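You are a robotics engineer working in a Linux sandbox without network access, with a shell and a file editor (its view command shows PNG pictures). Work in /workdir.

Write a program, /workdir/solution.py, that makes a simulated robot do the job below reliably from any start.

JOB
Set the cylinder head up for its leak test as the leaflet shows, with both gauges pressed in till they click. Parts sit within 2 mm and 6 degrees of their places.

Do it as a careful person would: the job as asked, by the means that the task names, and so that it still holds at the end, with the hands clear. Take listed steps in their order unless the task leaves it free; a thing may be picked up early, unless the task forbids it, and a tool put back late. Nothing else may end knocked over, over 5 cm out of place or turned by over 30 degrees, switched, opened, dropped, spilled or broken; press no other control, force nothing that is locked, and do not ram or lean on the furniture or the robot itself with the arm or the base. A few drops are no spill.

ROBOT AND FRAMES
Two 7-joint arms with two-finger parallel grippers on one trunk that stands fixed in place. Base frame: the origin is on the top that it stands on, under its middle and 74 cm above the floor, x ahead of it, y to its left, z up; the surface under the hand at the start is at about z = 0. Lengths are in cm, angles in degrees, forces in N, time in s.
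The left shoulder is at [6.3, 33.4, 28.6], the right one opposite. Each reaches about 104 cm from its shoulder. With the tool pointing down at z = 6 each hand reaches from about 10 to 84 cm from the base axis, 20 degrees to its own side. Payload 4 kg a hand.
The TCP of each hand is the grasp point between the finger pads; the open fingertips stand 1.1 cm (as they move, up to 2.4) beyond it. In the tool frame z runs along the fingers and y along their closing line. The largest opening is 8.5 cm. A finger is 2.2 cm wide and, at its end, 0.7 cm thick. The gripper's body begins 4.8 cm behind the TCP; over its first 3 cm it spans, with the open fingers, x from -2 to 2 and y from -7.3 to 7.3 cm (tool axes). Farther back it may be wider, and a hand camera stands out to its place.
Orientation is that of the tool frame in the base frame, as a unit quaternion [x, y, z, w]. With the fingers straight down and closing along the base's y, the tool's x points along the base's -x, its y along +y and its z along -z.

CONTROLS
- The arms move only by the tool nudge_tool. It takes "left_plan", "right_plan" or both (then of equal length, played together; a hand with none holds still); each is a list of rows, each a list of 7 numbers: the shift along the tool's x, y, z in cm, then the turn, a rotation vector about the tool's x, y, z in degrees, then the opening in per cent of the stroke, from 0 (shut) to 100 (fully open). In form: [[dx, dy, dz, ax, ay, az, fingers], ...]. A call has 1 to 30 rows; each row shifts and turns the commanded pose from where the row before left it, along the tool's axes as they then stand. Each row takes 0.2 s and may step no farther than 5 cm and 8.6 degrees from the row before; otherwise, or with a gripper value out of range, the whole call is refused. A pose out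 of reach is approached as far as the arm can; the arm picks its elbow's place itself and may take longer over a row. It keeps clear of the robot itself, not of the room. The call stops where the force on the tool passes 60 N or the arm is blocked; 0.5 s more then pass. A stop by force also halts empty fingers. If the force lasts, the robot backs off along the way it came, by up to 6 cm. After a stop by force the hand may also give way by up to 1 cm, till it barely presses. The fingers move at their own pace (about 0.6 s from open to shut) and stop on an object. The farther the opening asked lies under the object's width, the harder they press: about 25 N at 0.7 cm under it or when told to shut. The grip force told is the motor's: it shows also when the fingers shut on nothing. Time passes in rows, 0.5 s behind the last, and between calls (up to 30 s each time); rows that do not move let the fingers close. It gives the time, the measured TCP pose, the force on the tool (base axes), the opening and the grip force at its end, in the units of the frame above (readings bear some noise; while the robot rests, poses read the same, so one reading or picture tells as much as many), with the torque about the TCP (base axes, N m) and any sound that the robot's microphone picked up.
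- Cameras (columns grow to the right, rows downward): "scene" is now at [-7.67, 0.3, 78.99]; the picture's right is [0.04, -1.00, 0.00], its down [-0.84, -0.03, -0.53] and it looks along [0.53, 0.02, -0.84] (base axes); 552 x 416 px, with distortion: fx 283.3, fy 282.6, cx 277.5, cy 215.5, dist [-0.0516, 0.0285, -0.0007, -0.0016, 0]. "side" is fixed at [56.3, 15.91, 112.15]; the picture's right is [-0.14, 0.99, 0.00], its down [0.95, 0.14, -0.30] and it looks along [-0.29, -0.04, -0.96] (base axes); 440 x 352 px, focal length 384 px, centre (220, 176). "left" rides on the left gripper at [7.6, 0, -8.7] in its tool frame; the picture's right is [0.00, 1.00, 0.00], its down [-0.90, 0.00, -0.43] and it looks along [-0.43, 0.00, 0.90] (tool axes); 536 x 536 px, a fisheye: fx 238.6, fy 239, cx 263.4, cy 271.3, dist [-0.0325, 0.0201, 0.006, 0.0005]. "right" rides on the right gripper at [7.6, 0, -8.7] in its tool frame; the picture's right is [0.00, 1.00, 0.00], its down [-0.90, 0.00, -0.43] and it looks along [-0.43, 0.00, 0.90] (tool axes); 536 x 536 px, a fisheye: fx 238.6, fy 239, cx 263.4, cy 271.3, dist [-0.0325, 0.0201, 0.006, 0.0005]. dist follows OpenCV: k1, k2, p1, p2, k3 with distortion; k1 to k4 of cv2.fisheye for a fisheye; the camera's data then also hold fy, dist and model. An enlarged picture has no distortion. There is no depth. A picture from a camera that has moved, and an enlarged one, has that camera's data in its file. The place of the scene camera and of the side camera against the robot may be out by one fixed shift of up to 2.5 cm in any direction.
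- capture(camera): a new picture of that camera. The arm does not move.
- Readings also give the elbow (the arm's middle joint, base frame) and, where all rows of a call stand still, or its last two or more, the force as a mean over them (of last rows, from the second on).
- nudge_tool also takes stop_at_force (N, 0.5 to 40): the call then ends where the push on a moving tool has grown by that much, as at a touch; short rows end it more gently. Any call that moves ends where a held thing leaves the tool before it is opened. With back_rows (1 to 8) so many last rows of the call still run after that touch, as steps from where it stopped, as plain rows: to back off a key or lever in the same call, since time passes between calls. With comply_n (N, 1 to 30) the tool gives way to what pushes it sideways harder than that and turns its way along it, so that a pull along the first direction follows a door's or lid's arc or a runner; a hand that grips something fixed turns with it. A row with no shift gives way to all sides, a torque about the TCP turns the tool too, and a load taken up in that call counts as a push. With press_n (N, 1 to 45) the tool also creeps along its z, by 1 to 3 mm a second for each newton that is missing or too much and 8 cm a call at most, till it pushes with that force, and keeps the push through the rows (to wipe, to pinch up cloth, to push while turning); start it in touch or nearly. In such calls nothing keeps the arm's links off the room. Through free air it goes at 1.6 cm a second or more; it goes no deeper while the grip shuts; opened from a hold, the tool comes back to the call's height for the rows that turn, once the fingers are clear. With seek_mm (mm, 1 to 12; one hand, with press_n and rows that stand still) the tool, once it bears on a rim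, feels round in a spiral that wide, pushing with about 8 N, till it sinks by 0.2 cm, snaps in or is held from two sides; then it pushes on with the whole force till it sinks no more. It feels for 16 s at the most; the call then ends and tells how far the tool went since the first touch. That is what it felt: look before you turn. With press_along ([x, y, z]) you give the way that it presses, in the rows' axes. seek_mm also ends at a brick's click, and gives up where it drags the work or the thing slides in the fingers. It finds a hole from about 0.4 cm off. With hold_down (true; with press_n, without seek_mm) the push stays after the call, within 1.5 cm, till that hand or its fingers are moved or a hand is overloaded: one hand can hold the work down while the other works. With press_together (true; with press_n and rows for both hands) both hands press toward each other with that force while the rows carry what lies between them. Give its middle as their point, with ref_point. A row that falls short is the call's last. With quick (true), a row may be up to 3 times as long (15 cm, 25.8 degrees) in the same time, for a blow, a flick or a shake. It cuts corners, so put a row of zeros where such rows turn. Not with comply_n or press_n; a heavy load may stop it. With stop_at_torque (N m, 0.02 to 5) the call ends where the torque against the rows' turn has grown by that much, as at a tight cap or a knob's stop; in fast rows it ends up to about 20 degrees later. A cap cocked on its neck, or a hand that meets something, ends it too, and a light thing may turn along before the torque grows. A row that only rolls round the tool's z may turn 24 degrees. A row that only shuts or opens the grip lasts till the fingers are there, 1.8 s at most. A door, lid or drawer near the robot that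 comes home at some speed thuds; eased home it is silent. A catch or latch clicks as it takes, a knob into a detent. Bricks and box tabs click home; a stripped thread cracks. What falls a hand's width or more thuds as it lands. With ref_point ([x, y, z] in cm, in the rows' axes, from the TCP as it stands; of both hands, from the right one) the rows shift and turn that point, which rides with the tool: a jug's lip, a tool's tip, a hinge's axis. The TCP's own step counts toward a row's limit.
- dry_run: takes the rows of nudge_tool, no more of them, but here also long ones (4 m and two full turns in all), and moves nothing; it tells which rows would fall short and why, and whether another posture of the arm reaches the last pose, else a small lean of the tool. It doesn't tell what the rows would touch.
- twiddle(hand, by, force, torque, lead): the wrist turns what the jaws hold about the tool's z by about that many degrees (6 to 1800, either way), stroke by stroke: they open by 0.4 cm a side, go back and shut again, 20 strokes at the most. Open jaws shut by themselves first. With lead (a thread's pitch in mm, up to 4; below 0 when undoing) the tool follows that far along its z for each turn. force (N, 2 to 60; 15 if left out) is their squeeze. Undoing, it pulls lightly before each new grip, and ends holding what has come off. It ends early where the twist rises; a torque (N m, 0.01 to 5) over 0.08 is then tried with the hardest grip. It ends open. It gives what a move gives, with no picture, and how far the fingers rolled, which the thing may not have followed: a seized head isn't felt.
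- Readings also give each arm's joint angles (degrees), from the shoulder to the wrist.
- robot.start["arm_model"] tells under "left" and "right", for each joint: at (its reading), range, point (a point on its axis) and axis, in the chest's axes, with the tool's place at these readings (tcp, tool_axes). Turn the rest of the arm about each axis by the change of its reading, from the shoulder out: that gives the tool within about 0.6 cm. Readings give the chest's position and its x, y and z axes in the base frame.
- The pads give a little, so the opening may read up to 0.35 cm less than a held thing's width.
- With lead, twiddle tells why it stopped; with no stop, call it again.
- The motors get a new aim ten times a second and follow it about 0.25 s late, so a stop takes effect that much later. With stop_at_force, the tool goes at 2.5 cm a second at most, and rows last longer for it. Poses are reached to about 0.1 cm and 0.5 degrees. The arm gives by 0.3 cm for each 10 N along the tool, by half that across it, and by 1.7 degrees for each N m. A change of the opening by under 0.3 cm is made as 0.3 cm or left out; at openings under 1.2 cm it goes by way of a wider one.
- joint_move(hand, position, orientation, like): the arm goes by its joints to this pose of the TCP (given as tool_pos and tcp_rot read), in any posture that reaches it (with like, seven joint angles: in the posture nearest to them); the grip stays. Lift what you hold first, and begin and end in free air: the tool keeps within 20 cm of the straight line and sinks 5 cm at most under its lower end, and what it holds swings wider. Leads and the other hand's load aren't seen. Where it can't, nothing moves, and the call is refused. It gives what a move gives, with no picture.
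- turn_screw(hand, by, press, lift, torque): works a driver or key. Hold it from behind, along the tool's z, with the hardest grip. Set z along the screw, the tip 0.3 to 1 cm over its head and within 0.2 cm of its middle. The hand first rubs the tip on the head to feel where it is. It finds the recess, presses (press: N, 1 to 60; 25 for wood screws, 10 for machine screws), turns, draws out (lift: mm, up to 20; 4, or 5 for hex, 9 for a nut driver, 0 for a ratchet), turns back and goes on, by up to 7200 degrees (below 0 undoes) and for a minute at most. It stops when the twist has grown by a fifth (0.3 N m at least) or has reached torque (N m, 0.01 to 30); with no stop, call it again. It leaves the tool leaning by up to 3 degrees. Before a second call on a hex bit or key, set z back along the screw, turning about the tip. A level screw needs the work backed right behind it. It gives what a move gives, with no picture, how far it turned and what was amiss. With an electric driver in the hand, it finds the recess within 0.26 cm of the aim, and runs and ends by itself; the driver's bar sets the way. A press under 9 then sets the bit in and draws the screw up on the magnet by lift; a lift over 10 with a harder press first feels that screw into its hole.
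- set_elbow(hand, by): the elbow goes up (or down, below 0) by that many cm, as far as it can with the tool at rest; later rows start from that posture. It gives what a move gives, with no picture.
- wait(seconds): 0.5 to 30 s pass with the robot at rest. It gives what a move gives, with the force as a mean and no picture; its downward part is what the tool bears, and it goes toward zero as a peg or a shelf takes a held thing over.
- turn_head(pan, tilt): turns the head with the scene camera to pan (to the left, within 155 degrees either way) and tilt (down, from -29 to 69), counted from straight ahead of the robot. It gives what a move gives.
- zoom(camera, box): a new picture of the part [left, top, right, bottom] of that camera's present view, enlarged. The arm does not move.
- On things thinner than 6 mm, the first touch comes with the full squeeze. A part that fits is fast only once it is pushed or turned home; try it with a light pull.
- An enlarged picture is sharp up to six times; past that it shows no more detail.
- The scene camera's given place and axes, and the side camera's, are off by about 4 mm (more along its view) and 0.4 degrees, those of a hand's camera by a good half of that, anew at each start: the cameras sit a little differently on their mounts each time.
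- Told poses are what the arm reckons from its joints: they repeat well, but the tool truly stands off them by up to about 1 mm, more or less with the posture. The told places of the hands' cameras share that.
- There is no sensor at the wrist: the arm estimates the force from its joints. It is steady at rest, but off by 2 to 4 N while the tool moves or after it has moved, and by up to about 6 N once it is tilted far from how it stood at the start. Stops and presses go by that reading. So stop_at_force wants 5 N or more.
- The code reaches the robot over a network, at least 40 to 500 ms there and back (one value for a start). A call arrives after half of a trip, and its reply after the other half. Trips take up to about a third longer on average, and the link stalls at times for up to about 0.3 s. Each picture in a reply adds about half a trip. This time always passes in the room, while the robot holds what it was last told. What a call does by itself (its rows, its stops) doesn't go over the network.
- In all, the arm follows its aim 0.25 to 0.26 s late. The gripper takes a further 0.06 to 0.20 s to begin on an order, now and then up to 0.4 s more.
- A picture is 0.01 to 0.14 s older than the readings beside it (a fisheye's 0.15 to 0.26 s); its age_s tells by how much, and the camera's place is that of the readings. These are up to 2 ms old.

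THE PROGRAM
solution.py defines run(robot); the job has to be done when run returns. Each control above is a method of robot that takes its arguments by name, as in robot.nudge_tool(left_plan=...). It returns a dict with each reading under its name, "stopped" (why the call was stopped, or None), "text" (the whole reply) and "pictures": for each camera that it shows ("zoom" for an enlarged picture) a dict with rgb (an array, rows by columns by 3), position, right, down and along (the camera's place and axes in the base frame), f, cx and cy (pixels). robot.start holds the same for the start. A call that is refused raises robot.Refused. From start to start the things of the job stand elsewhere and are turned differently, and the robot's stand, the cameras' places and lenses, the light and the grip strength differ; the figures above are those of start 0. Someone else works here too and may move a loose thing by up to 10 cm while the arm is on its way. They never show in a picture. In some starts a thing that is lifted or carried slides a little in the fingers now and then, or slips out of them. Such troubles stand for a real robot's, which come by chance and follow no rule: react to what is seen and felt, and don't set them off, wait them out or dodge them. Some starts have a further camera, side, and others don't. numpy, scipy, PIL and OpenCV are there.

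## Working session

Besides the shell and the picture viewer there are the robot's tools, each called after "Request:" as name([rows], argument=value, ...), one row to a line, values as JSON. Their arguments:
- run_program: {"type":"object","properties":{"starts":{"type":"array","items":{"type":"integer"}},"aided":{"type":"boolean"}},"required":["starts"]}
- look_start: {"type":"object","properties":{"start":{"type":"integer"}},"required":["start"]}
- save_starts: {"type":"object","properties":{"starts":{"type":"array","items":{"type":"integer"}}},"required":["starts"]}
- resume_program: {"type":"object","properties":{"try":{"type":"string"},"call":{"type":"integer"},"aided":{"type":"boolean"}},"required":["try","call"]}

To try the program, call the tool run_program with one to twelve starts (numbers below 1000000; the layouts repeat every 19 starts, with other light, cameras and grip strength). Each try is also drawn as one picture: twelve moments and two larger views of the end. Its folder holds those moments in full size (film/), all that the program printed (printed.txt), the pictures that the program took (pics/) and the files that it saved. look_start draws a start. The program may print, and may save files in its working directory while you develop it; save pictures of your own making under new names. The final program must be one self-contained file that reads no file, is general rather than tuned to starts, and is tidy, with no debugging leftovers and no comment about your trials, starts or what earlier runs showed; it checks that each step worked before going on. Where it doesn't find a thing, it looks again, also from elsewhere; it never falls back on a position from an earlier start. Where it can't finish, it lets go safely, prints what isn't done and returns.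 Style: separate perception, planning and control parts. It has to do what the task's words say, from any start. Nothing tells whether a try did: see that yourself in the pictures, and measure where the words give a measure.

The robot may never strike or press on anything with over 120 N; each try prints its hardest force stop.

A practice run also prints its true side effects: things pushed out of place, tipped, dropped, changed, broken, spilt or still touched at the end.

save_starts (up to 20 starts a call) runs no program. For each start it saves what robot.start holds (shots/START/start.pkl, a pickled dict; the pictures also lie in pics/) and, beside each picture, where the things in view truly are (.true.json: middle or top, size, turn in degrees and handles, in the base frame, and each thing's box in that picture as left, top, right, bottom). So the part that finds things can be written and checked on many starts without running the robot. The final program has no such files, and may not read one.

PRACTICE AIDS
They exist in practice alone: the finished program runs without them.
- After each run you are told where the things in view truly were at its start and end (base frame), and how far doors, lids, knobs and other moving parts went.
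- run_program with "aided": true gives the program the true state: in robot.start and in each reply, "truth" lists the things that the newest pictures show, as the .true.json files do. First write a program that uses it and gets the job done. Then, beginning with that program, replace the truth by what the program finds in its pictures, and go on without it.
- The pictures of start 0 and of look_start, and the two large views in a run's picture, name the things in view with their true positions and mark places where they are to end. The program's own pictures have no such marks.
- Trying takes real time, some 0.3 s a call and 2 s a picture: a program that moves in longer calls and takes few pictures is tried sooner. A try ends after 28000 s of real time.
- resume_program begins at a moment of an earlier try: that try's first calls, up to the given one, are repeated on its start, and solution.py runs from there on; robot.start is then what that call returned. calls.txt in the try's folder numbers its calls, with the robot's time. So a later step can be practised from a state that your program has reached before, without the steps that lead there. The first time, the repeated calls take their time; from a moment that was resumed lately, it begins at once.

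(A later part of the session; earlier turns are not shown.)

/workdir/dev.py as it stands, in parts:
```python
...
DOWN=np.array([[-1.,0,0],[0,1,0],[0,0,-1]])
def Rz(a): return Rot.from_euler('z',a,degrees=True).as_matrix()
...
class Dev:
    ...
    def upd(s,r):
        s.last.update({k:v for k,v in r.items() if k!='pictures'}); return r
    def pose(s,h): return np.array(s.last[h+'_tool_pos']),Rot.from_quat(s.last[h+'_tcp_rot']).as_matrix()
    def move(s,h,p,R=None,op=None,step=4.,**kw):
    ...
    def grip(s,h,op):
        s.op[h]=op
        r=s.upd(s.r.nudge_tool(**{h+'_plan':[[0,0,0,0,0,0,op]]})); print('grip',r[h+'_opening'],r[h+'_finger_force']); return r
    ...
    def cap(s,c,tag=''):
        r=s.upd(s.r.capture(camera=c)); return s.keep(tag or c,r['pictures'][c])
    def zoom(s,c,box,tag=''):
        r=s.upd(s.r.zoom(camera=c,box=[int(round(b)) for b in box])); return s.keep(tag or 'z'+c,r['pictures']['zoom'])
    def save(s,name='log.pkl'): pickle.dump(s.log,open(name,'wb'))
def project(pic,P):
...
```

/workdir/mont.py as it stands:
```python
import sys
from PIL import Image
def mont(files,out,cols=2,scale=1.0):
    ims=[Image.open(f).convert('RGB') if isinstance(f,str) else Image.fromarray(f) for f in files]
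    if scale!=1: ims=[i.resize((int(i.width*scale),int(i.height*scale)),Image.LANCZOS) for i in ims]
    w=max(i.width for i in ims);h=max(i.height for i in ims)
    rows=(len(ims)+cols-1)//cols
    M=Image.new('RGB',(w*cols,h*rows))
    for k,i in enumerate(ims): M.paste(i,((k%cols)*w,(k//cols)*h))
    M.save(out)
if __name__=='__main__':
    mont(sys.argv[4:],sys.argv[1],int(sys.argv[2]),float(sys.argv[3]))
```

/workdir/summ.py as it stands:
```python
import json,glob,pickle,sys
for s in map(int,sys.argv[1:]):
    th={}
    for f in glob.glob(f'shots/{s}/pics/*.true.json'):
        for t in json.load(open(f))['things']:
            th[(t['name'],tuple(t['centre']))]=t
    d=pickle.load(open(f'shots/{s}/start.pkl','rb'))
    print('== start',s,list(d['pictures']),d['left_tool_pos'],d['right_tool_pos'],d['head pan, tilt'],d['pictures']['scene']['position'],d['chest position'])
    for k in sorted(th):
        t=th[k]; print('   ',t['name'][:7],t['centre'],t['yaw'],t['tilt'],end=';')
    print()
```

Request:
run_program(starts=[0], aided=true)

```text
start 0: the program ran to its end; ended at 24 s after 26 calls; force stops 0; side effects: none; picture: runs/003_start0/film.png
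truly, at the start (base frame, cm): intake valve middle [26.7, 40.7, 0.9], turned -180.0 degrees; intake valve middle [37.0, 36.6, 4.8], turned -90.0 degrees; intake valve middle [25.3, 32.0, 0.9], turned -135.0 degrees; intake valve middle [35.4, 21.7, 2.5], turned -110.0 degrees; exhaust valve middle [37.0, 41.8, 4.8], turned -90.0 degrees; exhaust valve middle [31.0, 36.6, 4.8], turned -90.0 degrees; exhaust valve middle [42.5, 33.4, 0.8], turned 175.0 degrees; exhaust valve middle [31.0, 26.2, 4.8], turned -90.0 degrees; deck dowel middle [29.1, -22.8, 1.7], turned -45.0 degrees; deck dowel middle [35.1, -11.7, 1.3], turned 124.0 degrees; test plate middle [47.0, -23.4, 3.6], turned -168.0 degrees; vacuum gauge middle [29.4, -29.4, 2.7], turned -87.0 degrees; vacuum gauge middle [25.2, -41.3, 2.3], turned -4.0 degrees; valve board middle [34.0, 34.0, 1.7], turned -90.0 degrees; test head middle [32.5, 5.0, 5.3], turned -90.0 degrees; leak test leaflet middle [60.3, 10.2, 13.3], turned -92.0 degrees
truly, at the end (base frame, cm): intake valve middle [26.7, 40.7, 0.9], turned -180.0 degrees; intake valve middle [37.0, 36.6, 4.8], turned -90.0 degrees; intake valve middle [25.3, 32.0, 0.9], turned -135.0 degrees; intake valve middle [35.4, 21.7, 2.5], turned -110.0 degrees; exhaust valve middle [37.0, 41.8, 4.8], turned -90.0 degrees; exhaust valve middle [31.0, 36.6, 4.8], turned -90.0 degrees; exhaust valve middle [42.5, 33.4, 0.8], turned 175.0 degrees; exhaust valve middle [31.0, 26.2, 4.8], turned -90.0 degrees; deck dowel middle [29.1, -22.8, 1.7], turned -45.0 degrees; deck dowel middle [35.1, -11.7, 1.3], turned 124.0 degrees; test plate middle [47.0, -23.4, 3.6], turned -168.0 degrees; vacuum gauge middle [29.4, -29.4, 2.7], turned -87.0 degrees; vacuum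 gauge middle [25.2, -41.3, 2.3], turned -4.0 degrees; gauge board middle [36.3, -28.0, 0.7], turned -87.0 degrees; valve board middle [34.0, 34.0, 1.7], turned -90.0 degrees; test head middle [32.5, 5.0, 5.3], turned -90.0 degrees
  4.310e-01]), 'along': array([ 0.431 , -0.    , -0.9023]), 'f': 1028.9, 'cx': 840.6, 'cy': 355.9, 'age_s': 0.194} (536, 536, 3) [149.56473736 254.80289182] 7.283557891845703
grip 0.0 20.2
{'position': array([29.92,  1.92, 24.77]), 'right': array([-3.e-04,  1.e+00, -1.e-04]), 'down': array([9.022e-01, 4.000e-04, 4.313e-01]), 'along': array([ 4.313e-01,  1.000e-04, -9.022e-01]), 'f': 662.1, 'cx': 262.0, 'cy': 56.8, 'age_s': 0.163} (536, 536, 3) [264.93793194 333.4876429 ] 8.110661029815674
grip 8.5 0.1
move left [34. 34. 22.] err [ 0.14 -0.07 -0.08] [ 0.   -0.11  0.  ] F [0.0, -1.0, -1.8] op 8.5 None [70.8, 32.9, 106.3, 123.0, -33.6, 70.7, -129.2]
move left [30. 34. 14.] err [-0.1  -0.03  0.08] [-0.11  0.    0.  ] F [-0.1, 0.4, -0.9] op 8.5 None [65.5, 33.6, 98.0, 138.1, -41.9, 55.4, -118.9]
{'position': array([22.36, 33.92, 22.84]), 'right': array([-2.e-04,  1.e+00, -7.e-04]), 'down': array([9.022e-01, 4.000e-04, 4.314e-01]), 'along': array([ 4.314e-01, -5.000e-04, -9.022e-01]), 'f': 699.5, 'cx': -2.1, 'cy': 489.4, 'age_s': 0.187} (536, 536, 3) [334.23408495 213.66327433] 10.778793096542358
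{'position': array([22.36, 33.92, 22.84]), 'right': array([-2.e-04,  1.e+00, -4.e-04]), 'down': array([9.022e-01, 3.000e-04, 4.313e-01]), 'along': array([ 4.313e-01, -3.000e-04, -9.022e-01]), 'f': 738.6, 'cx': 349.9, 'cy': 549.0, 'age_s': 0.165} (536, 536, 3) [242.66033585 197.19955148] 11.233064889907837
move right [ 30. -28.  12.] err [-0.05  0.03  0.04] [-0.11  0.11  0.  ] F [0.1, 1.3, 1.4] op 8.5 None [18.8, 11.1, 8.2, 137.7, -2.9, 31.4, 171.8]
{'position': array([ 22.44, -27.99,  20.72]), 'right': array([ 6.e-04,  1.e+00, -1.e-04]), 'down': array([ 9.026e-01, -5.000e-04,  4.305e-01]), 'along': array([ 4.305e-01, -4.000e-04, -9.026e-01]), 'f': 1094.9, 'cx': 355.6, 'cy': 349.9, 'age_s': 0.183} (536, 536, 3) [245.81779461 254.89175355] 12.771199226379395
{'position': array([ 22.45, -27.99,  20.72]), 'right': array([ 5.e-04,  1.e+00, -1.e-04]), 'down': array([ 9.025e-01, -4.000e-04,  4.307e-01]), 'along': array([ 4.307e-01, -2.000e-04, -9.025e-01]), 'f': 1252.9, 'cx': -82.3, 'cy': 405.9, 'age_s': 0.171} (536, 536, 3) [324.40233956 247.66715431] 13.210438251495361
{'position': array([ 22.45, -27.99,  20.72]), 'right': array([ 4.e-04,  1.e+00, -1.e-04]), 'down': array([ 9.025e-01, -3.000e-04,  4.306e-01]), 'along': array([ 4.306e-01, -3.000e-04, -9.025e-01]), 'f': 602.4, 'cx': 779.9, 'cy': 501.1, 'age_s': 0.2} (536, 536, 3) [116.74938985 210.23513324] 13.743930578231812
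```

```bash
cd /workdir; ls runs; cat runs/003*/printed.txt | cut -c1-330; ls runs/003*
```

```text
002_start0
003_start0
/workdir/runs/003_start0 ['.link', 'solution.py', 'printed.txt', 'pics'] 2 solution.py
move right [ 35. -30.  30.] err [-0.09 -0.09  0.  ] [ 0.11  0.   -0.11] F [0.6, 0.8, 0.8] op 8.5 None [17.9, -1.6, 12.2, 109.5, 0.2, 72.0, 174.1]
move left [34.  5. 22.] err [-0.03  0.09 -0.03] [0. 0. 0.] F [1.7, 0.3, -1.2] op 8.5 None [97.5, 51.1, 99.7, 104.9, -50.1, 87.9, -169.9]
taken dict_keys(['stopped', 'text', 'taken', 'truth', 'pictures'])
{'position': array([26.44,  4.98, 30.7 ]), 'right': array([ 1.e-04,  1.e+00, -2.e-04]), 'down': array([ 9.023e-01, -1.000e-04,  4.310e-01]), 'along': array([ 4.310e-01, -2.000e-04, -9.023e-01]), 'f': 238.6, 'cx': 263.4, 'cy': 271.3, 'fy': 239.0, 'dist': array([-0.0325,  0.0201,  0.006 ,  0.0005]), 'model': 'fisheye', 'age_s': 0.
{'position': array([26.44,  4.98, 30.7 ]), 'right': array([ 1.e-04,  1.e+00, -1.e-04]), 'down': array([ 9.023e-01, -1.000e-04,  4.310e-01]), 'along': array([ 4.310e-01, -1.000e-04, -9.023e-01]), 'f': 206.1, 'cx': 266.3, 'cy': 347.8, 'age_s': 0.184} (536, 536, 3) [263.68077783 234.8086815 ] 3.2523999214172363
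{'position': array([26.43,  4.98, 30.69]), 'right': array([2.e-04, 1.e+00, 0.e+00]), 'down': array([ 9.023e-01, -2.000e-04,  4.310e-01]), 'along': array([ 4.310e-01, -1.000e-04, -9.023e-01]), 'f': 699.5, 'cx': 58.6, 'cy': 401.2, 'age_s': 0.166} (536, 536, 3) [319.53678738 235.53712822] 3.83474063873291
{'position': array([26.43,  4.98, 30.69]), 'right': array([1.e-04, 1.e+00, 0.e+00]), 'down': array([ 9.023e-01, -2.000e-04,  4.310e-01]), 'along': array([ 0.431 , -0.    , -0.9023]), 'f': 701.9, 'cx': 473.1, 'cy': 401.3, 'age_s': 0.178} (536, 536, 3) [207.79677187 235.53757804] 4.2981932163238525
{'position': array([26.44,  4.98, 30.69]), 'right': array([2.e-04, 1.e+00, 0.e+00]), 'down': array([ 9.023e-01, -2.000e-04,  4.310e-01]), 'along': array([ 0.431 , -0.    , -0.9023]), 'f': 240.8, 'cx': 266.3, 'cy': 129.4, 'age_s': 0.19} (536, 536, 3) [263.87035427 335.63155722] 4.857091665267944
move left [37.5  2.  16. ] err [0.02 0.   0.09] [ 0.   -0.11  0.  ] F [-0.1, 1.6, -0.1] op 8.5 None [90.9, 57.4, 90.8, 101.8, -57.9, 84.3, -170.4]
{'position': array([29.99,  1.94, 24.79]), 'right': array([4.e-04, 1.e+00, 0.e+00]), 'down': array([ 9.024e-01, -4.000e-04,  4.310e-01]), 'along': array([ 4.310e-01, -1.000e-04, -9.024e-01]), 'f': 1093.7, 'cx': 264.6, 'cy': 818.3, 'age_s': 0.186} (536, 536, 3) [264.4465966  165.51304039] 6.285844564437866
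{'position': array([29.99,  1.94, 24.79]), 'right': array([4.e-04, 1.e+00, 1.e-04]), 'down': array([ 9.023e-01, -4.000e-04,  4.310e-01]), 'along': array([ 0.431 , -0.    , -0.9023]), 'f': 1341.2, 'cx': 264.2, 'cy': 491.2, 'age_s': 0.188} (536, 536, 3) [264.40613412 234.06975672] 6.774940490722656
{'position': array([29.99,  1.94, 24.79]), 'right': array([3.e-04, 1.e+00, 1.e-04]), 'down': array([ 9.023e-01, -4.000e-04,  4.310e-01]), 'along': array([ 0.431 , -0.    , -0.9023]), 'f': 1028.9, 'cx': 840.6, 'cy': 355.9, 'age_s': 0.194} (536, 536, 3) [149.56473736 254.80289182] 7.283557891845703
grip 0.0 20.2
{'position': array([29.92,  1.92, 24.77]), 'right': array([-3.e-04,  1.e+00, -1.e-04]), 'down': array([9.022e-01, 4.000e-04, 4.313e-01]), 'along': array([ 4.313e-01,  1.000e-04, -9.022e-01]), 'f': 662.1, 'cx': 262.0, 'cy': 56.8, 'age_s': 0.163} (536, 536, 3) [264.93793194 333.4876429 ] 8.110661029815674
grip 8.5 0.1
move left [34. 34. 22.] err [ 0.14 -0.07 -0.08] [ 0.   -0.11  0.  ] F [0.0, -1.0, -1.8] op 8.5 None [70.8, 32.9, 106.3, 123.0, -33.6, 70.7, -129.2]
move left [30. 34. 14.] err [-0.1  -0.03  0.08] [-0.11  0.    0.  ] F [-0.1, 0.4, -0.9] op 8.5 None [65.5, 33.6, 98.0, 138.1, -41.9, 55.4, -118.9]
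{'position': array([22.36, 33.92, 22.84]), 'right': array([-2.e-04,  1.e+00, -7.e-04]), 'down': array([9.022e-01, 4.000e-04, 4.314e-01]), 'along': array([ 4.314e-01, -5.000e-04, -9.022e-01]), 'f': 699.5, 'cx': -2.1, 'cy': 489.4, 'age_s': 0.187} (536, 536, 3) [334.23408495 213.66327433] 10.778793096542358
{'position': array([22.36, 33.92, 22.84]), 'right': array([-2.e-04,  1.e+00, -4.e-04]), 'down': array([9.022e-01, 3.000e-04, 4.313e-01]), 'along': array([ 4.313e-01, -3.000e-04, -9.022e-01]), 'f': 738.6, 'cx': 349.9, 'cy': 549.0, 'age_s': 0.165} (536, 536, 3) [242.66033585 197.19955148] 11.233064889907837
move right [ 30. -28.  12.] err [-0.05  0.03  0.04] [-0.11  0.11  0.  ] F [0.1, 1.3, 1.4] op 8.5 None [18.8, 11.1, 8.2, 137.7, -2.9, 31.4, 171.8]
{'position': array([ 22.44, -27.99,  20.72]), 'right': array([ 6.e-04,  1.e+00, -1.e-04]), 'down': array([ 9.026e-01, -5.000e-04,  4.305e-01]), 'along': array([ 4.305e-01, -4.000e-04, -9.026e-01]), 'f': 1094.9, 'cx': 355.6, 'cy': 349.9, 'age_s': 0.183} (536, 536, 3) [245.81779461 254.89175355] 12.771199226379395
{'position': array([ 22.45, -27.99,  20.72]), 'right': array([ 5.e-04,  1.e+00, -1.e-04]), 'down': array([ 9.025e-01, -4.000e-04,  4.307e-01]), 'along': array([ 4.307e-01, -2.000e-04, -9.025e-01]), 'f': 1252.9, 'cx': -82.3, 'cy': 405.9, 'age_s': 0.171} (536, 536, 3) [324.40233956 247.66715431] 13.210438251495361
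{'position': array([ 22.45, -27.99,  20.72]), 'right': array([ 4.e-04,  1.e+00, -1.e-04]), 'down': array([ 9.025e-01, -3.000e-04,  4.306e-01]), 'along': array([ 4.306e-01, -3.000e-04, -9.025e-01]), 'f': 602.4, 'cx': 779.9, 'cy': 501.1, 'age_s': 0.2} (536, 536, 3) [116.74938985 210.23513324] 13.743930578231812
calls.txt
film
film.png
log.pkl
pics
printed.txt
solution.py
```

```bash
cd /workdir; cat > showlog.py <<'EOF'
import pickle,sys
from mont import mont
L=pickle.load(open(sys.argv[1],'rb'))
idx=[int(i) for i in sys.argv[5:]] or range(len(L))
mont([L[i]['pic']['rgb'] for i in idx],sys.argv[2],int(sys.argv[3]),float(sys.argv[4]))
print([(i,l['tag']) for i,l in enumerate(L)])
EOF
python3 showlog.py runs/003_start0/log.pkl tmp/a.png 3 1 0 2 4 6 7 9; python3 showlog.py runs/003_start0/log.pkl tmp/b.png 3 1 8 11 12 14 15 16
```

```text
[(0, 'left'), (1, 'zleft'), (2, 'zleft'), (3, 'zleft'), (4, 'zleft'), (5, 'left'), (6, 'zleft'), (7, 'zleft'), (8, 'zleft'), (9, 'zleft'), (10, 'left'), (11, 'zleft'), (12, 'zleft'), (13, 'right'), (14, 'zright'), (15, 'zright'), (16, 'zright')]
[(0, 'left'), (1, 'zleft'), (2, 'zleft'), (3, 'zleft'), (4, 'zleft'), (5, 'left'), (6, 'zleft'), (7, 'zleft'), (8, 'zleft'), (9, 'zleft'), (10, 'left'), (11, 'zleft'), (12, 'zleft'), (13, 'right'), (14, 'zright'), (15, 'zright'), (16, 'zright')]
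```

View /workdir/tmp/a.png

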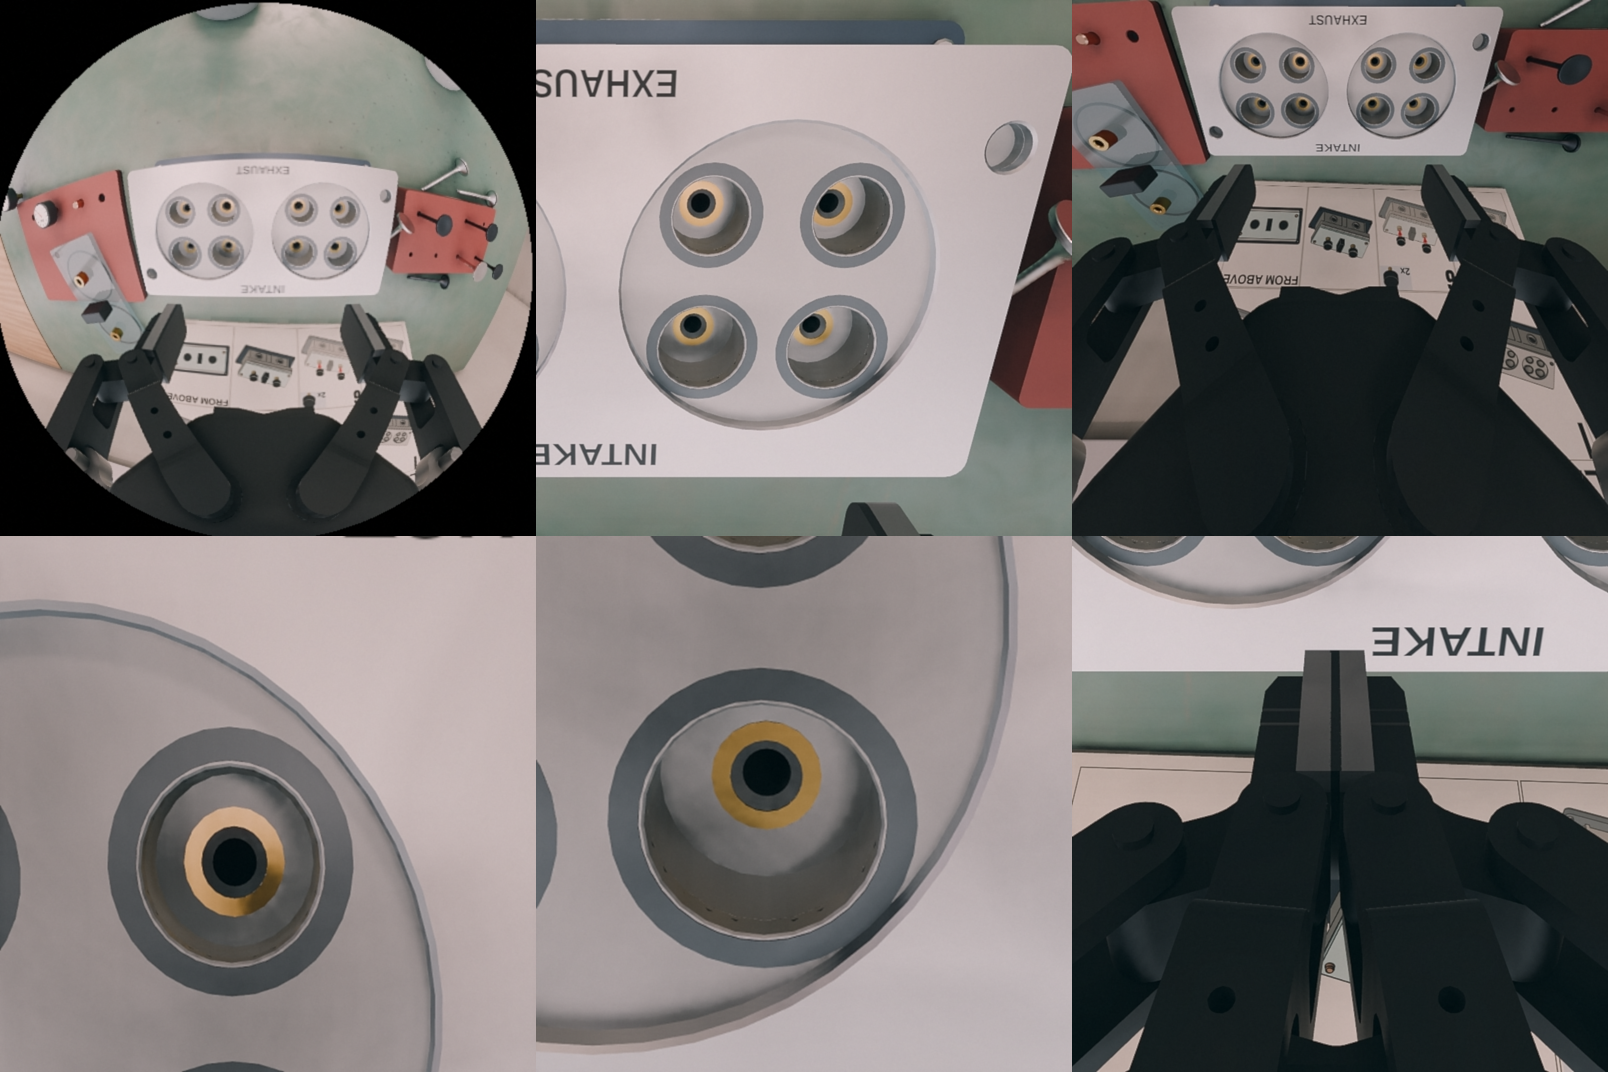

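View /workdir/tmp/b.png

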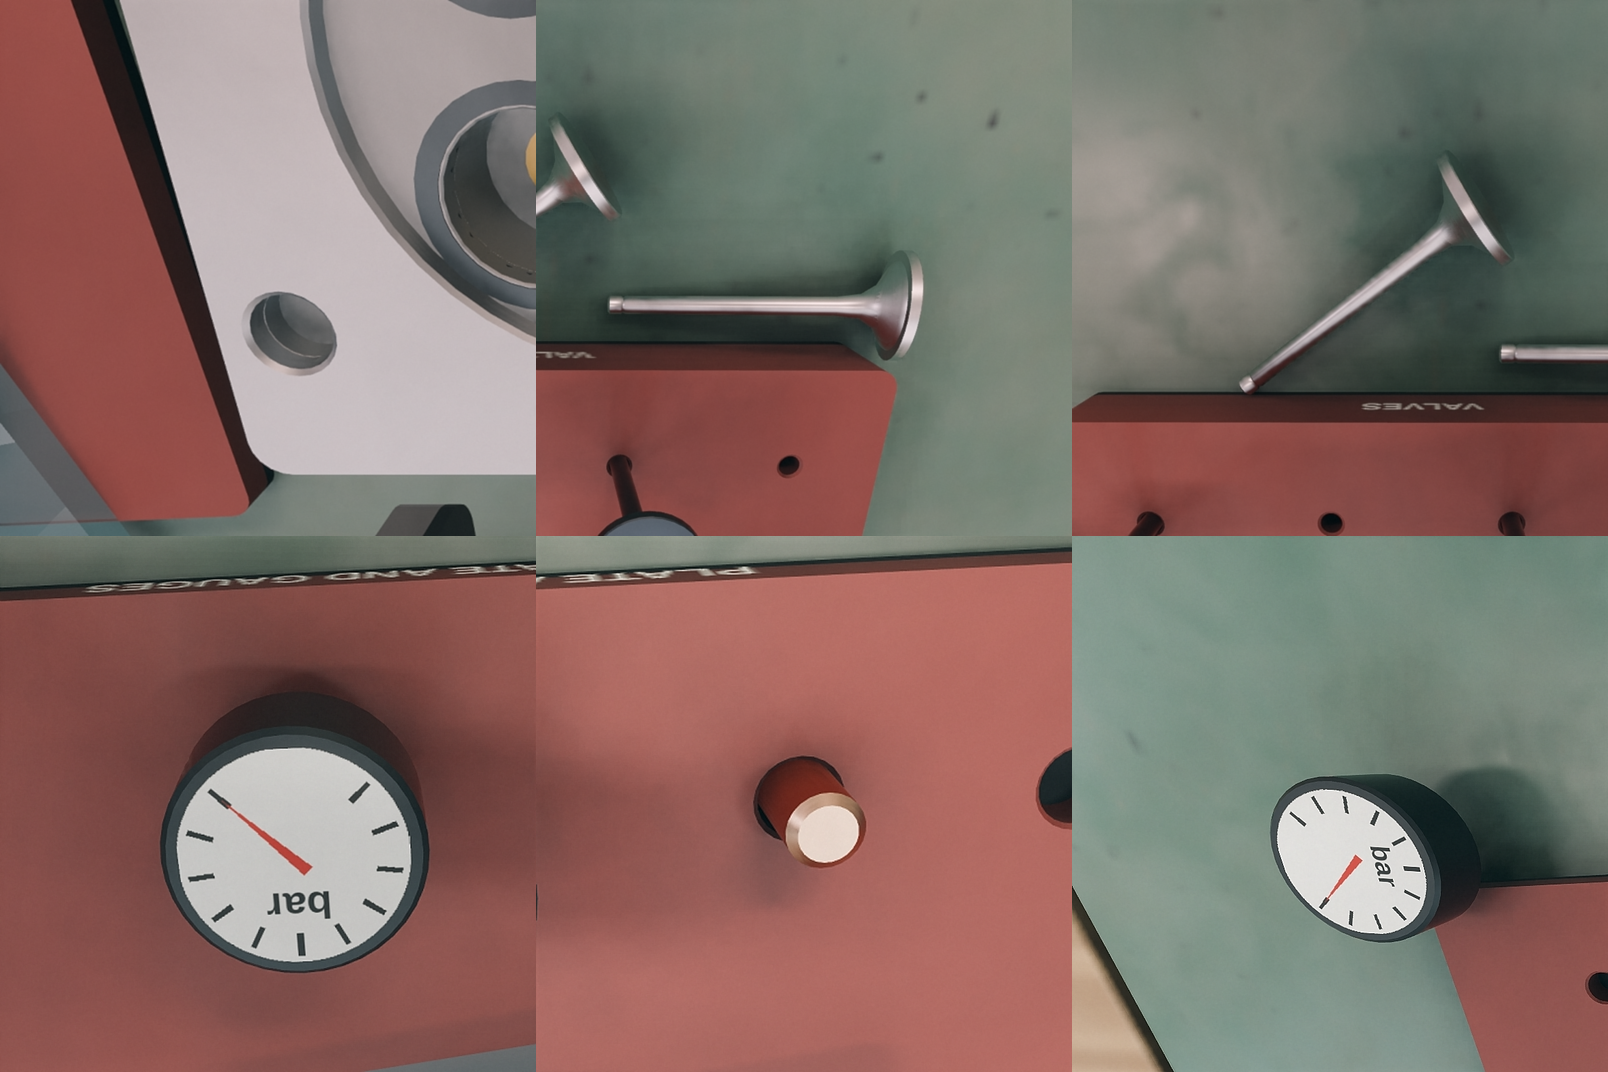

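Request:
save_starts(starts=[19,34,1000])

```text
shots/19: start.pkl, pics/000_scene.true.json, pics/000_right.true.json, pics/000_left.true.json, pics/000_side.true.json
shots/34: start.pkl, pics/000_scene.true.json, pics/000_right.true.json, pics/000_left.true.json, pics/000_side.true.json
shots/1000: start.pkl, pics/000_scene.true.json, pics/000_right.true.json, pics/000_left.true.json, pics/000_side.true.json
```

```bash
cd /workdir; python3 summ.py 19 34 1000 | sed 's/    / /g' | cut -c1-900; cat > tmp/arm.py <<'EOF'
import pickle,numpy as np
from scipy.spatial.transform import Rotation as Rot
np.set_printoptions(precision=2,suppress=True,linewidth=200)
for s in (0,5,12):
  d=pickle.load(open(f'shots/{s}/start.pkl','rb'))
  for h in('left','right'):
    m=d['arm_model'][h]; P=np.array(m['point']);A=np.array(m['axis']);A/=np.linalg.norm(A,axis=1)[:,None]
    T=np.array(m['tcp']);X=np.array(m['tool_axes']).T
    for i in range(7):
        R=Rot.from_rotvec(A[i]*-m['at'][i],degrees=True).as_matrix()
        P[i+1:]=(P[i+1:]-P[i])@R.T+P[i];A[i+1:]=A[i+1:]@R.T;T=R@(T-P[i])+P[i];X=R@X
    if s==0: print(h,P.tolist().__repr__()[:0],P.ravel(),A.ravel(),T,X.ravel())
    else: print(T)
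EOF
python3 tmp/arm.py
```

```text
== start 19 ['scene', 'right', 'left', 'side'] [48.5, 45.73, 32.21] [45.34, -7.87, 33.21] [4.4, 66.7] [-9.13  0.53 77.79] [0.0, 0.02, 28.58]
 deck do [29.1, -22.8, 1.7] -45.0 0; deck do [35.1, -11.7, 1.3] 124.0 0; exhaust [31.0, 26.2, 4.8] -90.0 0; exhaust [31.0, 36.6, 4.8] -90.0 0; exhaust [37.0, 41.8, 4.8] -90.0 0; exhaust [42.5, 33.4, 0.8] 175.0 83; intake  [25.3, 32.0, 0.9] -135.0 81; intake  [26.7, 40.7, 0.9] -180.0 81; intake  [35.4, 21.7, 2.5] -110.0 58; intake  [37.0, 36.6, 4.8] -90.0 0; leak te [60.3, 10.2, 13.3] -92.0 0; test he [32.5, 5.0, 5.3] -90.0 0; test pl [47.0, -23.4, 3.6] -168.0 6; vacuum  [25.2, -41.3, 2.3] -4.0 0; vacuum  [29.4, -29.4, 2.7] -87.0 0; valve b [34.0, 34.0, 1.7] -90.0 0;
== start 34 ['scene', 'right', 'left', 'side'] [45.0, 40.78, 37.1] [37.42, -3.27, 37.76] [-0.2, 59.5] [-7.950e+00 -2.000e-02  7.874e+01] [0.01, 0.02, 28.58]
 deck do [28.7, -11.2, 0.6] 180.0 90; deck do [38.6, -12.0, 1.3] 129.0 0; exhaust [22.7, 39.3, 0.8] -53.0 83; exhaust [25.4, 27.0, 4.4] 7.0 180; exhaust [37.0, 41.8, 4.8] -90.0 0; exhaust [41.6, 48.5, 0.8] 1.0 83; intake  [31.0, 31.4, 4.8] -90.0 0; intake  [31.0, 41.8, 4.8] -90.0 0; intake  [37.0, 26.2, 4.8] -90.0 0; intake  [37.0, 36.6, 4.8] -90.0 0; leak te [62.1, 13.6, 13.3] -88.0 0; test he [32.5, 5.0, 5.3] -90.0 0; test pl [43.0, -28.0, 3.6] -42.0 6; vacuum  [24.9, -44.0, 2.1] 149.0 90; vacuum  [24.9, -35.2, 2.7] -93.0 0; valve b [34.0, 34.0, 1.7] -90.0 0;
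== start 1000 ['scene', 'right', 'left', 'side'] [49.8, 50.54, 31.74] [49.9, -33.57, 31.73] [6.2, 65.2] [-8.89  0.77 77.98] [0.0, -0.01, 28.59]
 deck do [20.7, -18.7, 1.7] -93.0 0; deck do [22.1, -11.5, 1.3] 57.0 0; exhaust [13.7, 38.1, 0.8] 28.0 83; exhaust [20.8, 25.9, 4.8] -90.0 0; exhaust [24.7, 47.6, 0.8] 55.0 83; exhaust [26.8, 31.1, 4.8] -90.0 0; gauge b [27.2, -29.0, 0.7] -93.0 0; intake  [13.6, 31.8, 0.9] -108.0 81; intake  [20.9, 41.5, 4.8] -90.0 0; intake  [26.9, 36.3, 4.8] -90.0 0; intake  [30.4, 26.6, 3.4] -142.0 69; leak te [51.0, 13.9, 13.3] -94.0 0; test pl [31.2, -29.2, 3.7] -93.0 0; vacuum  [19.7, -37.1, 2.7] -93.0 0; vacuum  [20.1, -29.7, 2.7] -93.0 0; valve b [23.9, 33.7, 1.7] -90.0 0;
left  [  6.    33.   -12.83   6.    33.54   0.     6.    34.18  21.04   6.    33.54  42.08   6.    32.91  62.93   6.    32.89  73.52   6.    32.87  90.26] [ 0.  0. -1. -0.  1.  0.  0.  0.  1. -0.  1. -0.  0.  0.  1. -0.  1. -0. -0.  0.  1.] [  6.    32.87 104.47] [-1.  0. -0. -0. -1.  0. -0.  0.  1.]
right  [  6.   -33.   -12.83   6.   -33.54   0.     6.   -34.17  21.04   5.99 -33.53  42.08   5.99 -32.9   62.93   5.99 -32.88  73.52   5.99 -32.86  90.27] [ 0.  0.  1. -0.  1.  0.  0.  0. -1. -0.  1.  0.  0. -0. -1. -0.  1.  0.  0. -0. -1.] [  5.99 -32.85 104.47] [-1.  0. -0. -0. -1.  0. -0.  0.  1.]
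[  6.01  32.86 104.47]
[  6.01 -32.86 104.47]
[  6.01  32.87 104.47]
[  5.98 -32.87 104.46]
```

View /workdir/runs/003_start0/film.png

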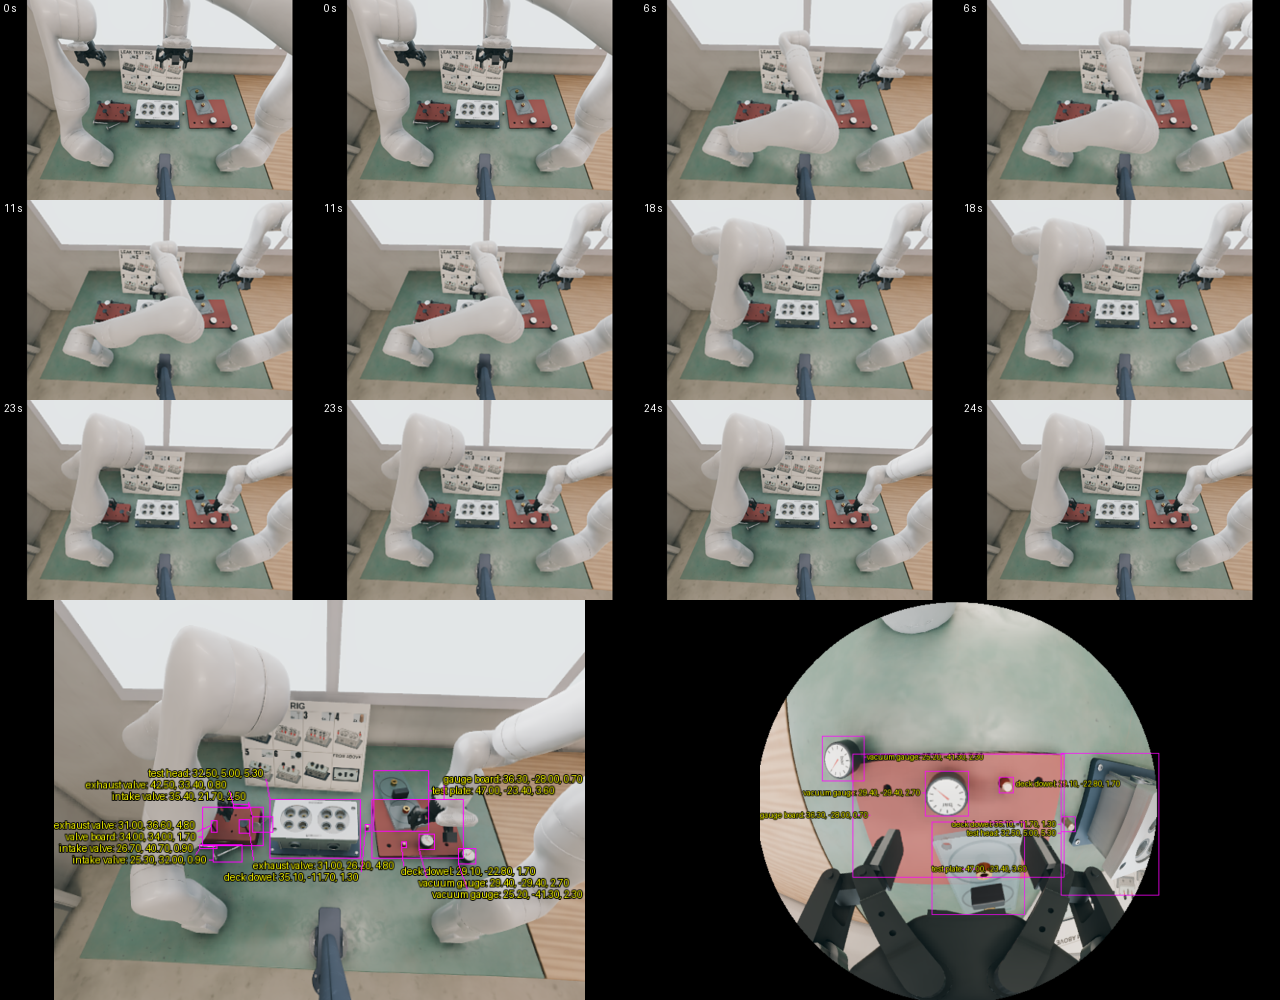

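```bash
cd /workdir; mkdir -p src; cat > kin0.py <<'EOF'
import numpy as np
from scipy.spatial.transform import Rotation
def unit(v):
    v=np.asarray(v,float); return v/(np.linalg.norm(v,axis=-1,keepdims=True)+1e-12)
def turn(axis,deg):
    return Rotation.from_rotvec(np.asarray(axis,float)*np.radians(deg)[...,None]).as_matrix()
class Arm:
    def __init__(s,start,hand):
        m=start['arm_model'][hand]; C=np.array(start['chest axes']).T; o=np.array(start['chest position'])
        P=np.vstack([m['point'],m['tcp']])@C.T+o; A=unit(np.vstack([m['axis'],m['tool_axes']]))@C.T
        for i in range(7):
            R=turn(A[i],np.array(-m['at'][i])); P[i+1:]=(P[i+1:]-P[i])@R.T+P[i]; A[i+1:]=A[i+1:]@R.T
        s.P,s.A,s.tool=P,A[:7],A[7:].T; s.lo,s.hi=np.array(m['range']).T
        s.sign=np.sign(s.A.sum(1)); s.S=np.array([P[0,0],P[0,1],P[1,2]])
        s.L=np.diff(P[[1,3,5,7],2])
    def fk(s,q):
        q=np.atleast_2d(q); R=np.tile(np.eye(3),(len(q),1,1)); p=np.tile(s.P[0],(len(q),1)); pts=[p]
        for i in range(7):
            R=R@turn(s.A[i],q[:,i]); p=p+R@(s.P[i+1]-s.P[i]); pts.append(p)
        return np.stack(pts,1),R@s.tool
    def ik(s,pos,rot,sw=np.arange(-100,101,10)):
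        L1,L2,L3=s.L; W=pos-L3*rot[:,2]; d=np.linalg.norm(W-s.S); n=(W-s.S)/d
        c=(d*d-L1*L1-L2*L2)/(2*L1*L2)
        if abs(c)>=1: return np.zeros((0,7))
        a4=np.arccos(c); along=(L1*L1-L2*L2+d*d)/(2*d); r=np.sqrt(L1*L1-along**2)
        up=unit(np.array([0,0,1.])-n[2]*n); side=np.cross(n,up); t=np.radians(sw)[:,None]
        E=s.S+along*n+r*(np.cos(t)*up+np.sin(t)*side)
        u=unit(E-s.S); f=unit(W-E); x=unit(f-(f*u).sum(1)[:,None]*u)
        R3=np.stack([x,np.cross(u,x),u],-1); R4=R3@turn([0,1,0],np.degrees(a4))
        def zyz(R):
            a=np.stack([np.arctan2(R[:,1,2],R[:,0,2]),np.arccos(np.clip(R[:,2,2],-1,1)),np.arctan2(R[:,2,1],-R[:,2,0])],1)
            return a,a*[1,-1,1]+[np.pi,0,np.pi]
        out=[np.hstack([a,np.full((len(a),1),a4),b]) for a in zyz(R3) for b in zyz(R4.transpose(0,2,1)@rot@s.tool.T)]
        q=(np.degrees(np.vstack(out))*s.sign+180)%360-180
        return q[((q>s.lo+3)&(q<s.hi-3)).all(1)]
    def polish(s,q,pos,rot):
        q=np.array(q,float)
        for _ in range(6):
            Q=np.vstack([q,q+np.eye(7)*.01]); p,R=s.fk(Q)
            e=np.hstack([p[:,-1]-pos,20*Rotation.from_matrix(R@rot.T).as_rotvec()])
            J=(e[1:]-e[0]).T/.01; q-=J.T@np.linalg.solve(J@J.T+1e-4*np.eye(6),e[0])
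        return q
EOF
cat >> dev.py <<'EOF'
from kin0 import *
def jm(d,h,pos,R,w=1.0):
    arm=Arm(d.r.start,h); pos=np.array(pos,float); Q=arm.ik(pos,R); q0=np.array(d.last[h+'_joint angles'])
    if not len(Q): print('no ik',h,pos); return None
    el=arm.fk(Q)[0][:,3,2]
    margin=np.minimum(Q-arm.lo,arm.hi-Q)
    cost=w*np.abs(Q-q0).sum(1)-4*el+3*np.clip(25-margin,0,99).sum(1)
    for k in np.argsort(cost)[:30:3]:
        q=arm.polish(Q[k],pos,R); t=time.time(); t0=d.last['time']
        try: r=d.upd(d.r.joint_move(hand=h,position=pos.tolist(),orientation=Rot.from_matrix(R).as_quat().tolist(),like=q.tolist()))
        except d.r.Refused as e: print('refused',e,q0,q.round()); continue
        p1,R1=d.pose(h)
        print('jm',h,pos.round(1),'err',(p1-pos).round(2),Rot.from_matrix(R1@R.T).as_rotvec(degrees=True).round(2),'dq',(np.array(r[h+'_joint angles'])-q).round(1),'q',q.round(),'t',round(r['time']-t0,1),round(time.time()-t,1),r['stopped'])
        return r
CAMP=np.array([7.6,0,-8.7]); CAMR=np.array([[0,1,0],[-.9023,0,-.431],[-.431,0,.9023]]).T
def lookpose(eye,target,downhint):
    a=unit(np.array(target,float)-eye); dn=unit(np.array(downhint,float)-a*np.dot(a,downhint)); Rc=np.stack([np.cross(dn,a),dn,a],1)
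    R=Rc@CAMR.T; U,_,V=np.linalg.svd(R); R=U@V
    return np.array(eye)-R@CAMP,R
def zs(d,h,P,half,pic,tag=''):
    c=project(pic,P); return d.zoom(h,[c[0]-half,c[1]-half,c[0]+half,c[1]+half],tag)
EOF
cat > solution.py <<'EOF'
import sys,os,time
sys.path.insert(0,'/workdir')
from dev import *
def run(robot):
    d=Dev(robot)
    d.move('right',[35,-30,40],DOWN)
    r=jm(d,'left',[35,18,30],DOWN); print(r['text'])
    p,R=lookpose([35,-12,38],[35,18,38],[0,0,1]); jm(d,'right',p,R)
    d.zoom('right',[143,150,383,390],'side')
    d.grip('left',0)
    pic=d.cap('right')
    d.zoom('right',[143,150,383,390],'side')
    jm(d,'left',[35,18,30],Rz(90)@DOWN)
    for op in (0,20,45,65,100):
        d.grip('left',op); d.zoom('right',[173,160,353,340],'front%d'%op)
        d.zoom('left',[123,230,403,440],'own%d'%op)
    jm(d,'left',[35,18,30],Rz(-90)@DOWN)
    d.zoom('right',[143,150,383,390],'back')
    for pan,tilt in((50,35),(0,25),(-50,35)):
        r=robot.turn_head(pan=pan,tilt=tilt); print(r['pictures'].keys()); d.cap('scene')
    d.save()
EOF
```

```text
(no output)
```

Request:
run_program(starts=[0])

```text
start 0: the program ran to its end; ended at 60 s after 31 calls; force stops 0; side effects: none; picture: runs/005_start0/film.png
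truly, at the start (base frame, cm): intake valve middle [26.7, 40.7, 0.9], turned -180.0 degrees; intake valve middle [37.0, 36.6, 4.8], turned -90.0 degrees; intake valve middle [25.3, 32.0, 0.9], turned -135.0 degrees; intake valve middle [35.4, 21.7, 2.5], turned -110.0 degrees; exhaust valve middle [37.0, 41.8, 4.8], turned -90.0 degrees; exhaust valve middle [31.0, 36.6, 4.8], turned -90.0 degrees; exhaust valve middle [42.5, 33.4, 0.8], turned 175.0 degrees; exhaust valve middle [31.0, 26.2, 4.8], turned -90.0 degrees; deck dowel middle [29.1, -22.8, 1.7], turned -45.0 degrees; deck dowel middle [35.1, -11.7, 1.3], turned 124.0 degrees; test plate middle [47.0, -23.4, 3.6], turned -168.0 degrees; vacuum gauge middle [29.4, -29.4, 2.7], turned -87.0 degrees; vacuum gauge middle [25.2, -41.3, 2.3], turned -4.0 degrees; valve board middle [34.0, 34.0, 1.7], turned -90.0 degrees; test head middle [32.5, 5.0, 5.3], turned -90.0 degrees; leak test leaflet middle [60.3, 10.2, 13.3], turned -92.0 degrees
truly, at the end (base frame, cm): intake valve middle [26.7, 40.7, 0.9], turned -180.0 degrees; intake valve middle [37.0, 36.6, 4.8], turned -90.0 degrees; intake valve middle [25.3, 32.0, 0.9], turned -135.0 degrees; intake valve middle [35.4, 21.7, 2.5], turned -110.0 degrees; exhaust valve middle [37.0, 41.8, 4.8], turned -90.0 degrees; exhaust valve middle [31.0, 36.6, 4.8], turned -90.0 degrees; exhaust valve middle [42.5, 33.4, 0.8], turned 175.0 degrees; exhaust valve middle [31.0, 26.2, 4.8], turned -90.0 degrees; deck dowel middle [29.1, -22.8, 1.7], turned -45.0 degrees; deck dowel middle [35.1, -11.7, 1.3], turned 124.0 degrees; test plate middle [47.0, -23.4, 3.6], turned -168.0 degrees; vacuum gauge middle [29.4, -29.4, 2.7], turned -87.0 degrees; vacuum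 gauge middle [25.2, -41.3, 2.3], turned -4.0 degrees; test head middle [32.5, 5.0, 5.3], turned -90.0 degrees; valve board middle [34.0, 34.0, 1.7], turned -90.0 degrees; leak test leaflet middle [60.3, 10.2, 13.3], turned -92.0 degrees
move right [ 35. -30.  40.] err [ 0.03  0.04 -0.06] [0. 0. 0.] F [1.1, 0.2, 0.8] op 8.5 None [19.2, -3.5, 12.4, 92.9, 0.8, 90.5, 173.2]
jm left [35. 18. 30.] err [0.02 0.04 0.03] [0.11 0.34 0.  ] dq [-1.   1.4  0.8 -0.3 -1.   1.5  1.6] q [  96.   33.  107.  106.  -31.   86. -164.] t 3.7 0.9 None
time: 6.5
left_tool_pos: [35.02, 18.04, 30.03]
left_tcp_rot: [0.0, 1.0, 0.001, -0.003]
left_ft_force: [2.3, 0.0, -1.2]
left_wrist_torque: [0.22, 0.31, -0.18]
left_opening: 8.5
left_finger_force: 0.0
left_joint angles: [95.4, 34.0, 107.8, 105.5, -32.1, 87.0, -162.2]
left_elbow: [5.1, 8.89, 63.09]
right_tool_pos: [35.03, -29.97, 39.94]
right_tcp_rot: [0.0, 1.0, 0.0, 0.0]
right_ft_force: [0.9, 0.2, 1.0]
right_wrist_torque: [-0.16, 0.18, 0.08]
right_opening: 8.5
right_finger_force: 0.1
right_joint angles: [19.2, -3.5, 12.4, 92.9, 0.8, 90.5, 173.2]
right_elbow: [3.92, -34.31, 70.61]
chest position: [0.01, -0.02, 28.59]
chest axes: [[1.0, 0.0, 0.0], [0.0, 1.0, 0.0], [0.0, 0.0, 1.0]]
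head pan, tilt: [2.0, 57.7]
jm right [35.  -0.9 41.1] err [-0.04 -0.03 -0.02] [ 0.24  0.2  -0.16] dq [-8.4  0.2 -8.7 -0.   0.1  0.5 -0.1] q [  8.   3.   0. 118. 109. -71. 116.] t 10.3 2.5 None
grip 0.0 20.5
jm left [35. 18. 30.] err [ 0.   -0.01  0.  ] [-0.08 -0.08  0.16] dq [ 1.5 -3.1 -2.2 -0.   2.4 -2.2 -3.7] q [ 96.  33. 107. 106. -31.  86. 106.] t 14.9 3.8 None
grip 0.0 20.3
grip 1.68 0.1
grip 3.81 0.2
grip 5.49 0.0
grip 8.47 0.0
jm left [35. 18. 30.] err [ 0.   -0.03 -0.05] [ 0.08 -0.08 -0.16] dq [-0.3  0.9  0.5 -0.  -0.7  0.5  1. ] q [ 99.  26. 102. 106. -25.  81. -82.] t 10.9 2.3 None
dict_keys([])
dict_keys([])
dict_keys([])
```

```bash
cd /workdir; cat runs/004*/printed.txt | cut -c1-250 | head -40;  python3 showlog.py runs/004_start0/log.pkl tmp/a.png 3 1 1 2 3 7 11 13; python3 showlog.py runs/004_start0/log.pkl tmp/b.png 3 0.8 14 15 16
```

```text
cat: 'runs/004*/printed.txt': No such file or directory
Traceback (most recent call last):
  File "/workdir/showlog.py", line 3, in <module>
    L=pickle.load(open(sys.argv[1],'rb'))
                  ~~~~^^^^^^^^^^^^^^^^^^
FileNotFoundError: [Errno 2] No such file or directory: 'runs/004_start0/log.pkl'
Traceback (most recent call last):
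  File "/workdir/showlog.py", line 3, in <module>
    L=pickle.load(open(sys.argv[1],'rb'))
                  ~~~~^^^^^^^^^^^^^^^^^^
FileNotFoundError: [Errno 2] No such file or directory: 'runs/004_start0/log.pkl'
```

```bash
cd /workdir; python3 showlog.py runs/005_start0/log.pkl tmp/a.png 3 1 1 2 3 7 11 13; python3 showlog.py runs/005_start0/log.pkl tmp/b.png 3 0.8 14 15 16 >/dev/null
```

```text
[(0, 'side'), (1, 'right'), (2, 'side'), (3, 'front0'), (4, 'own0'), (5, 'front20'), (6, 'own20'), (7, 'front45'), (8, 'own45'), (9, 'front65'), (10, 'own65'), (11, 'front100'), (12, 'own100'), (13, 'back'), (14, 'scene'), (15, 'scene'), (16, 'scene')]
```

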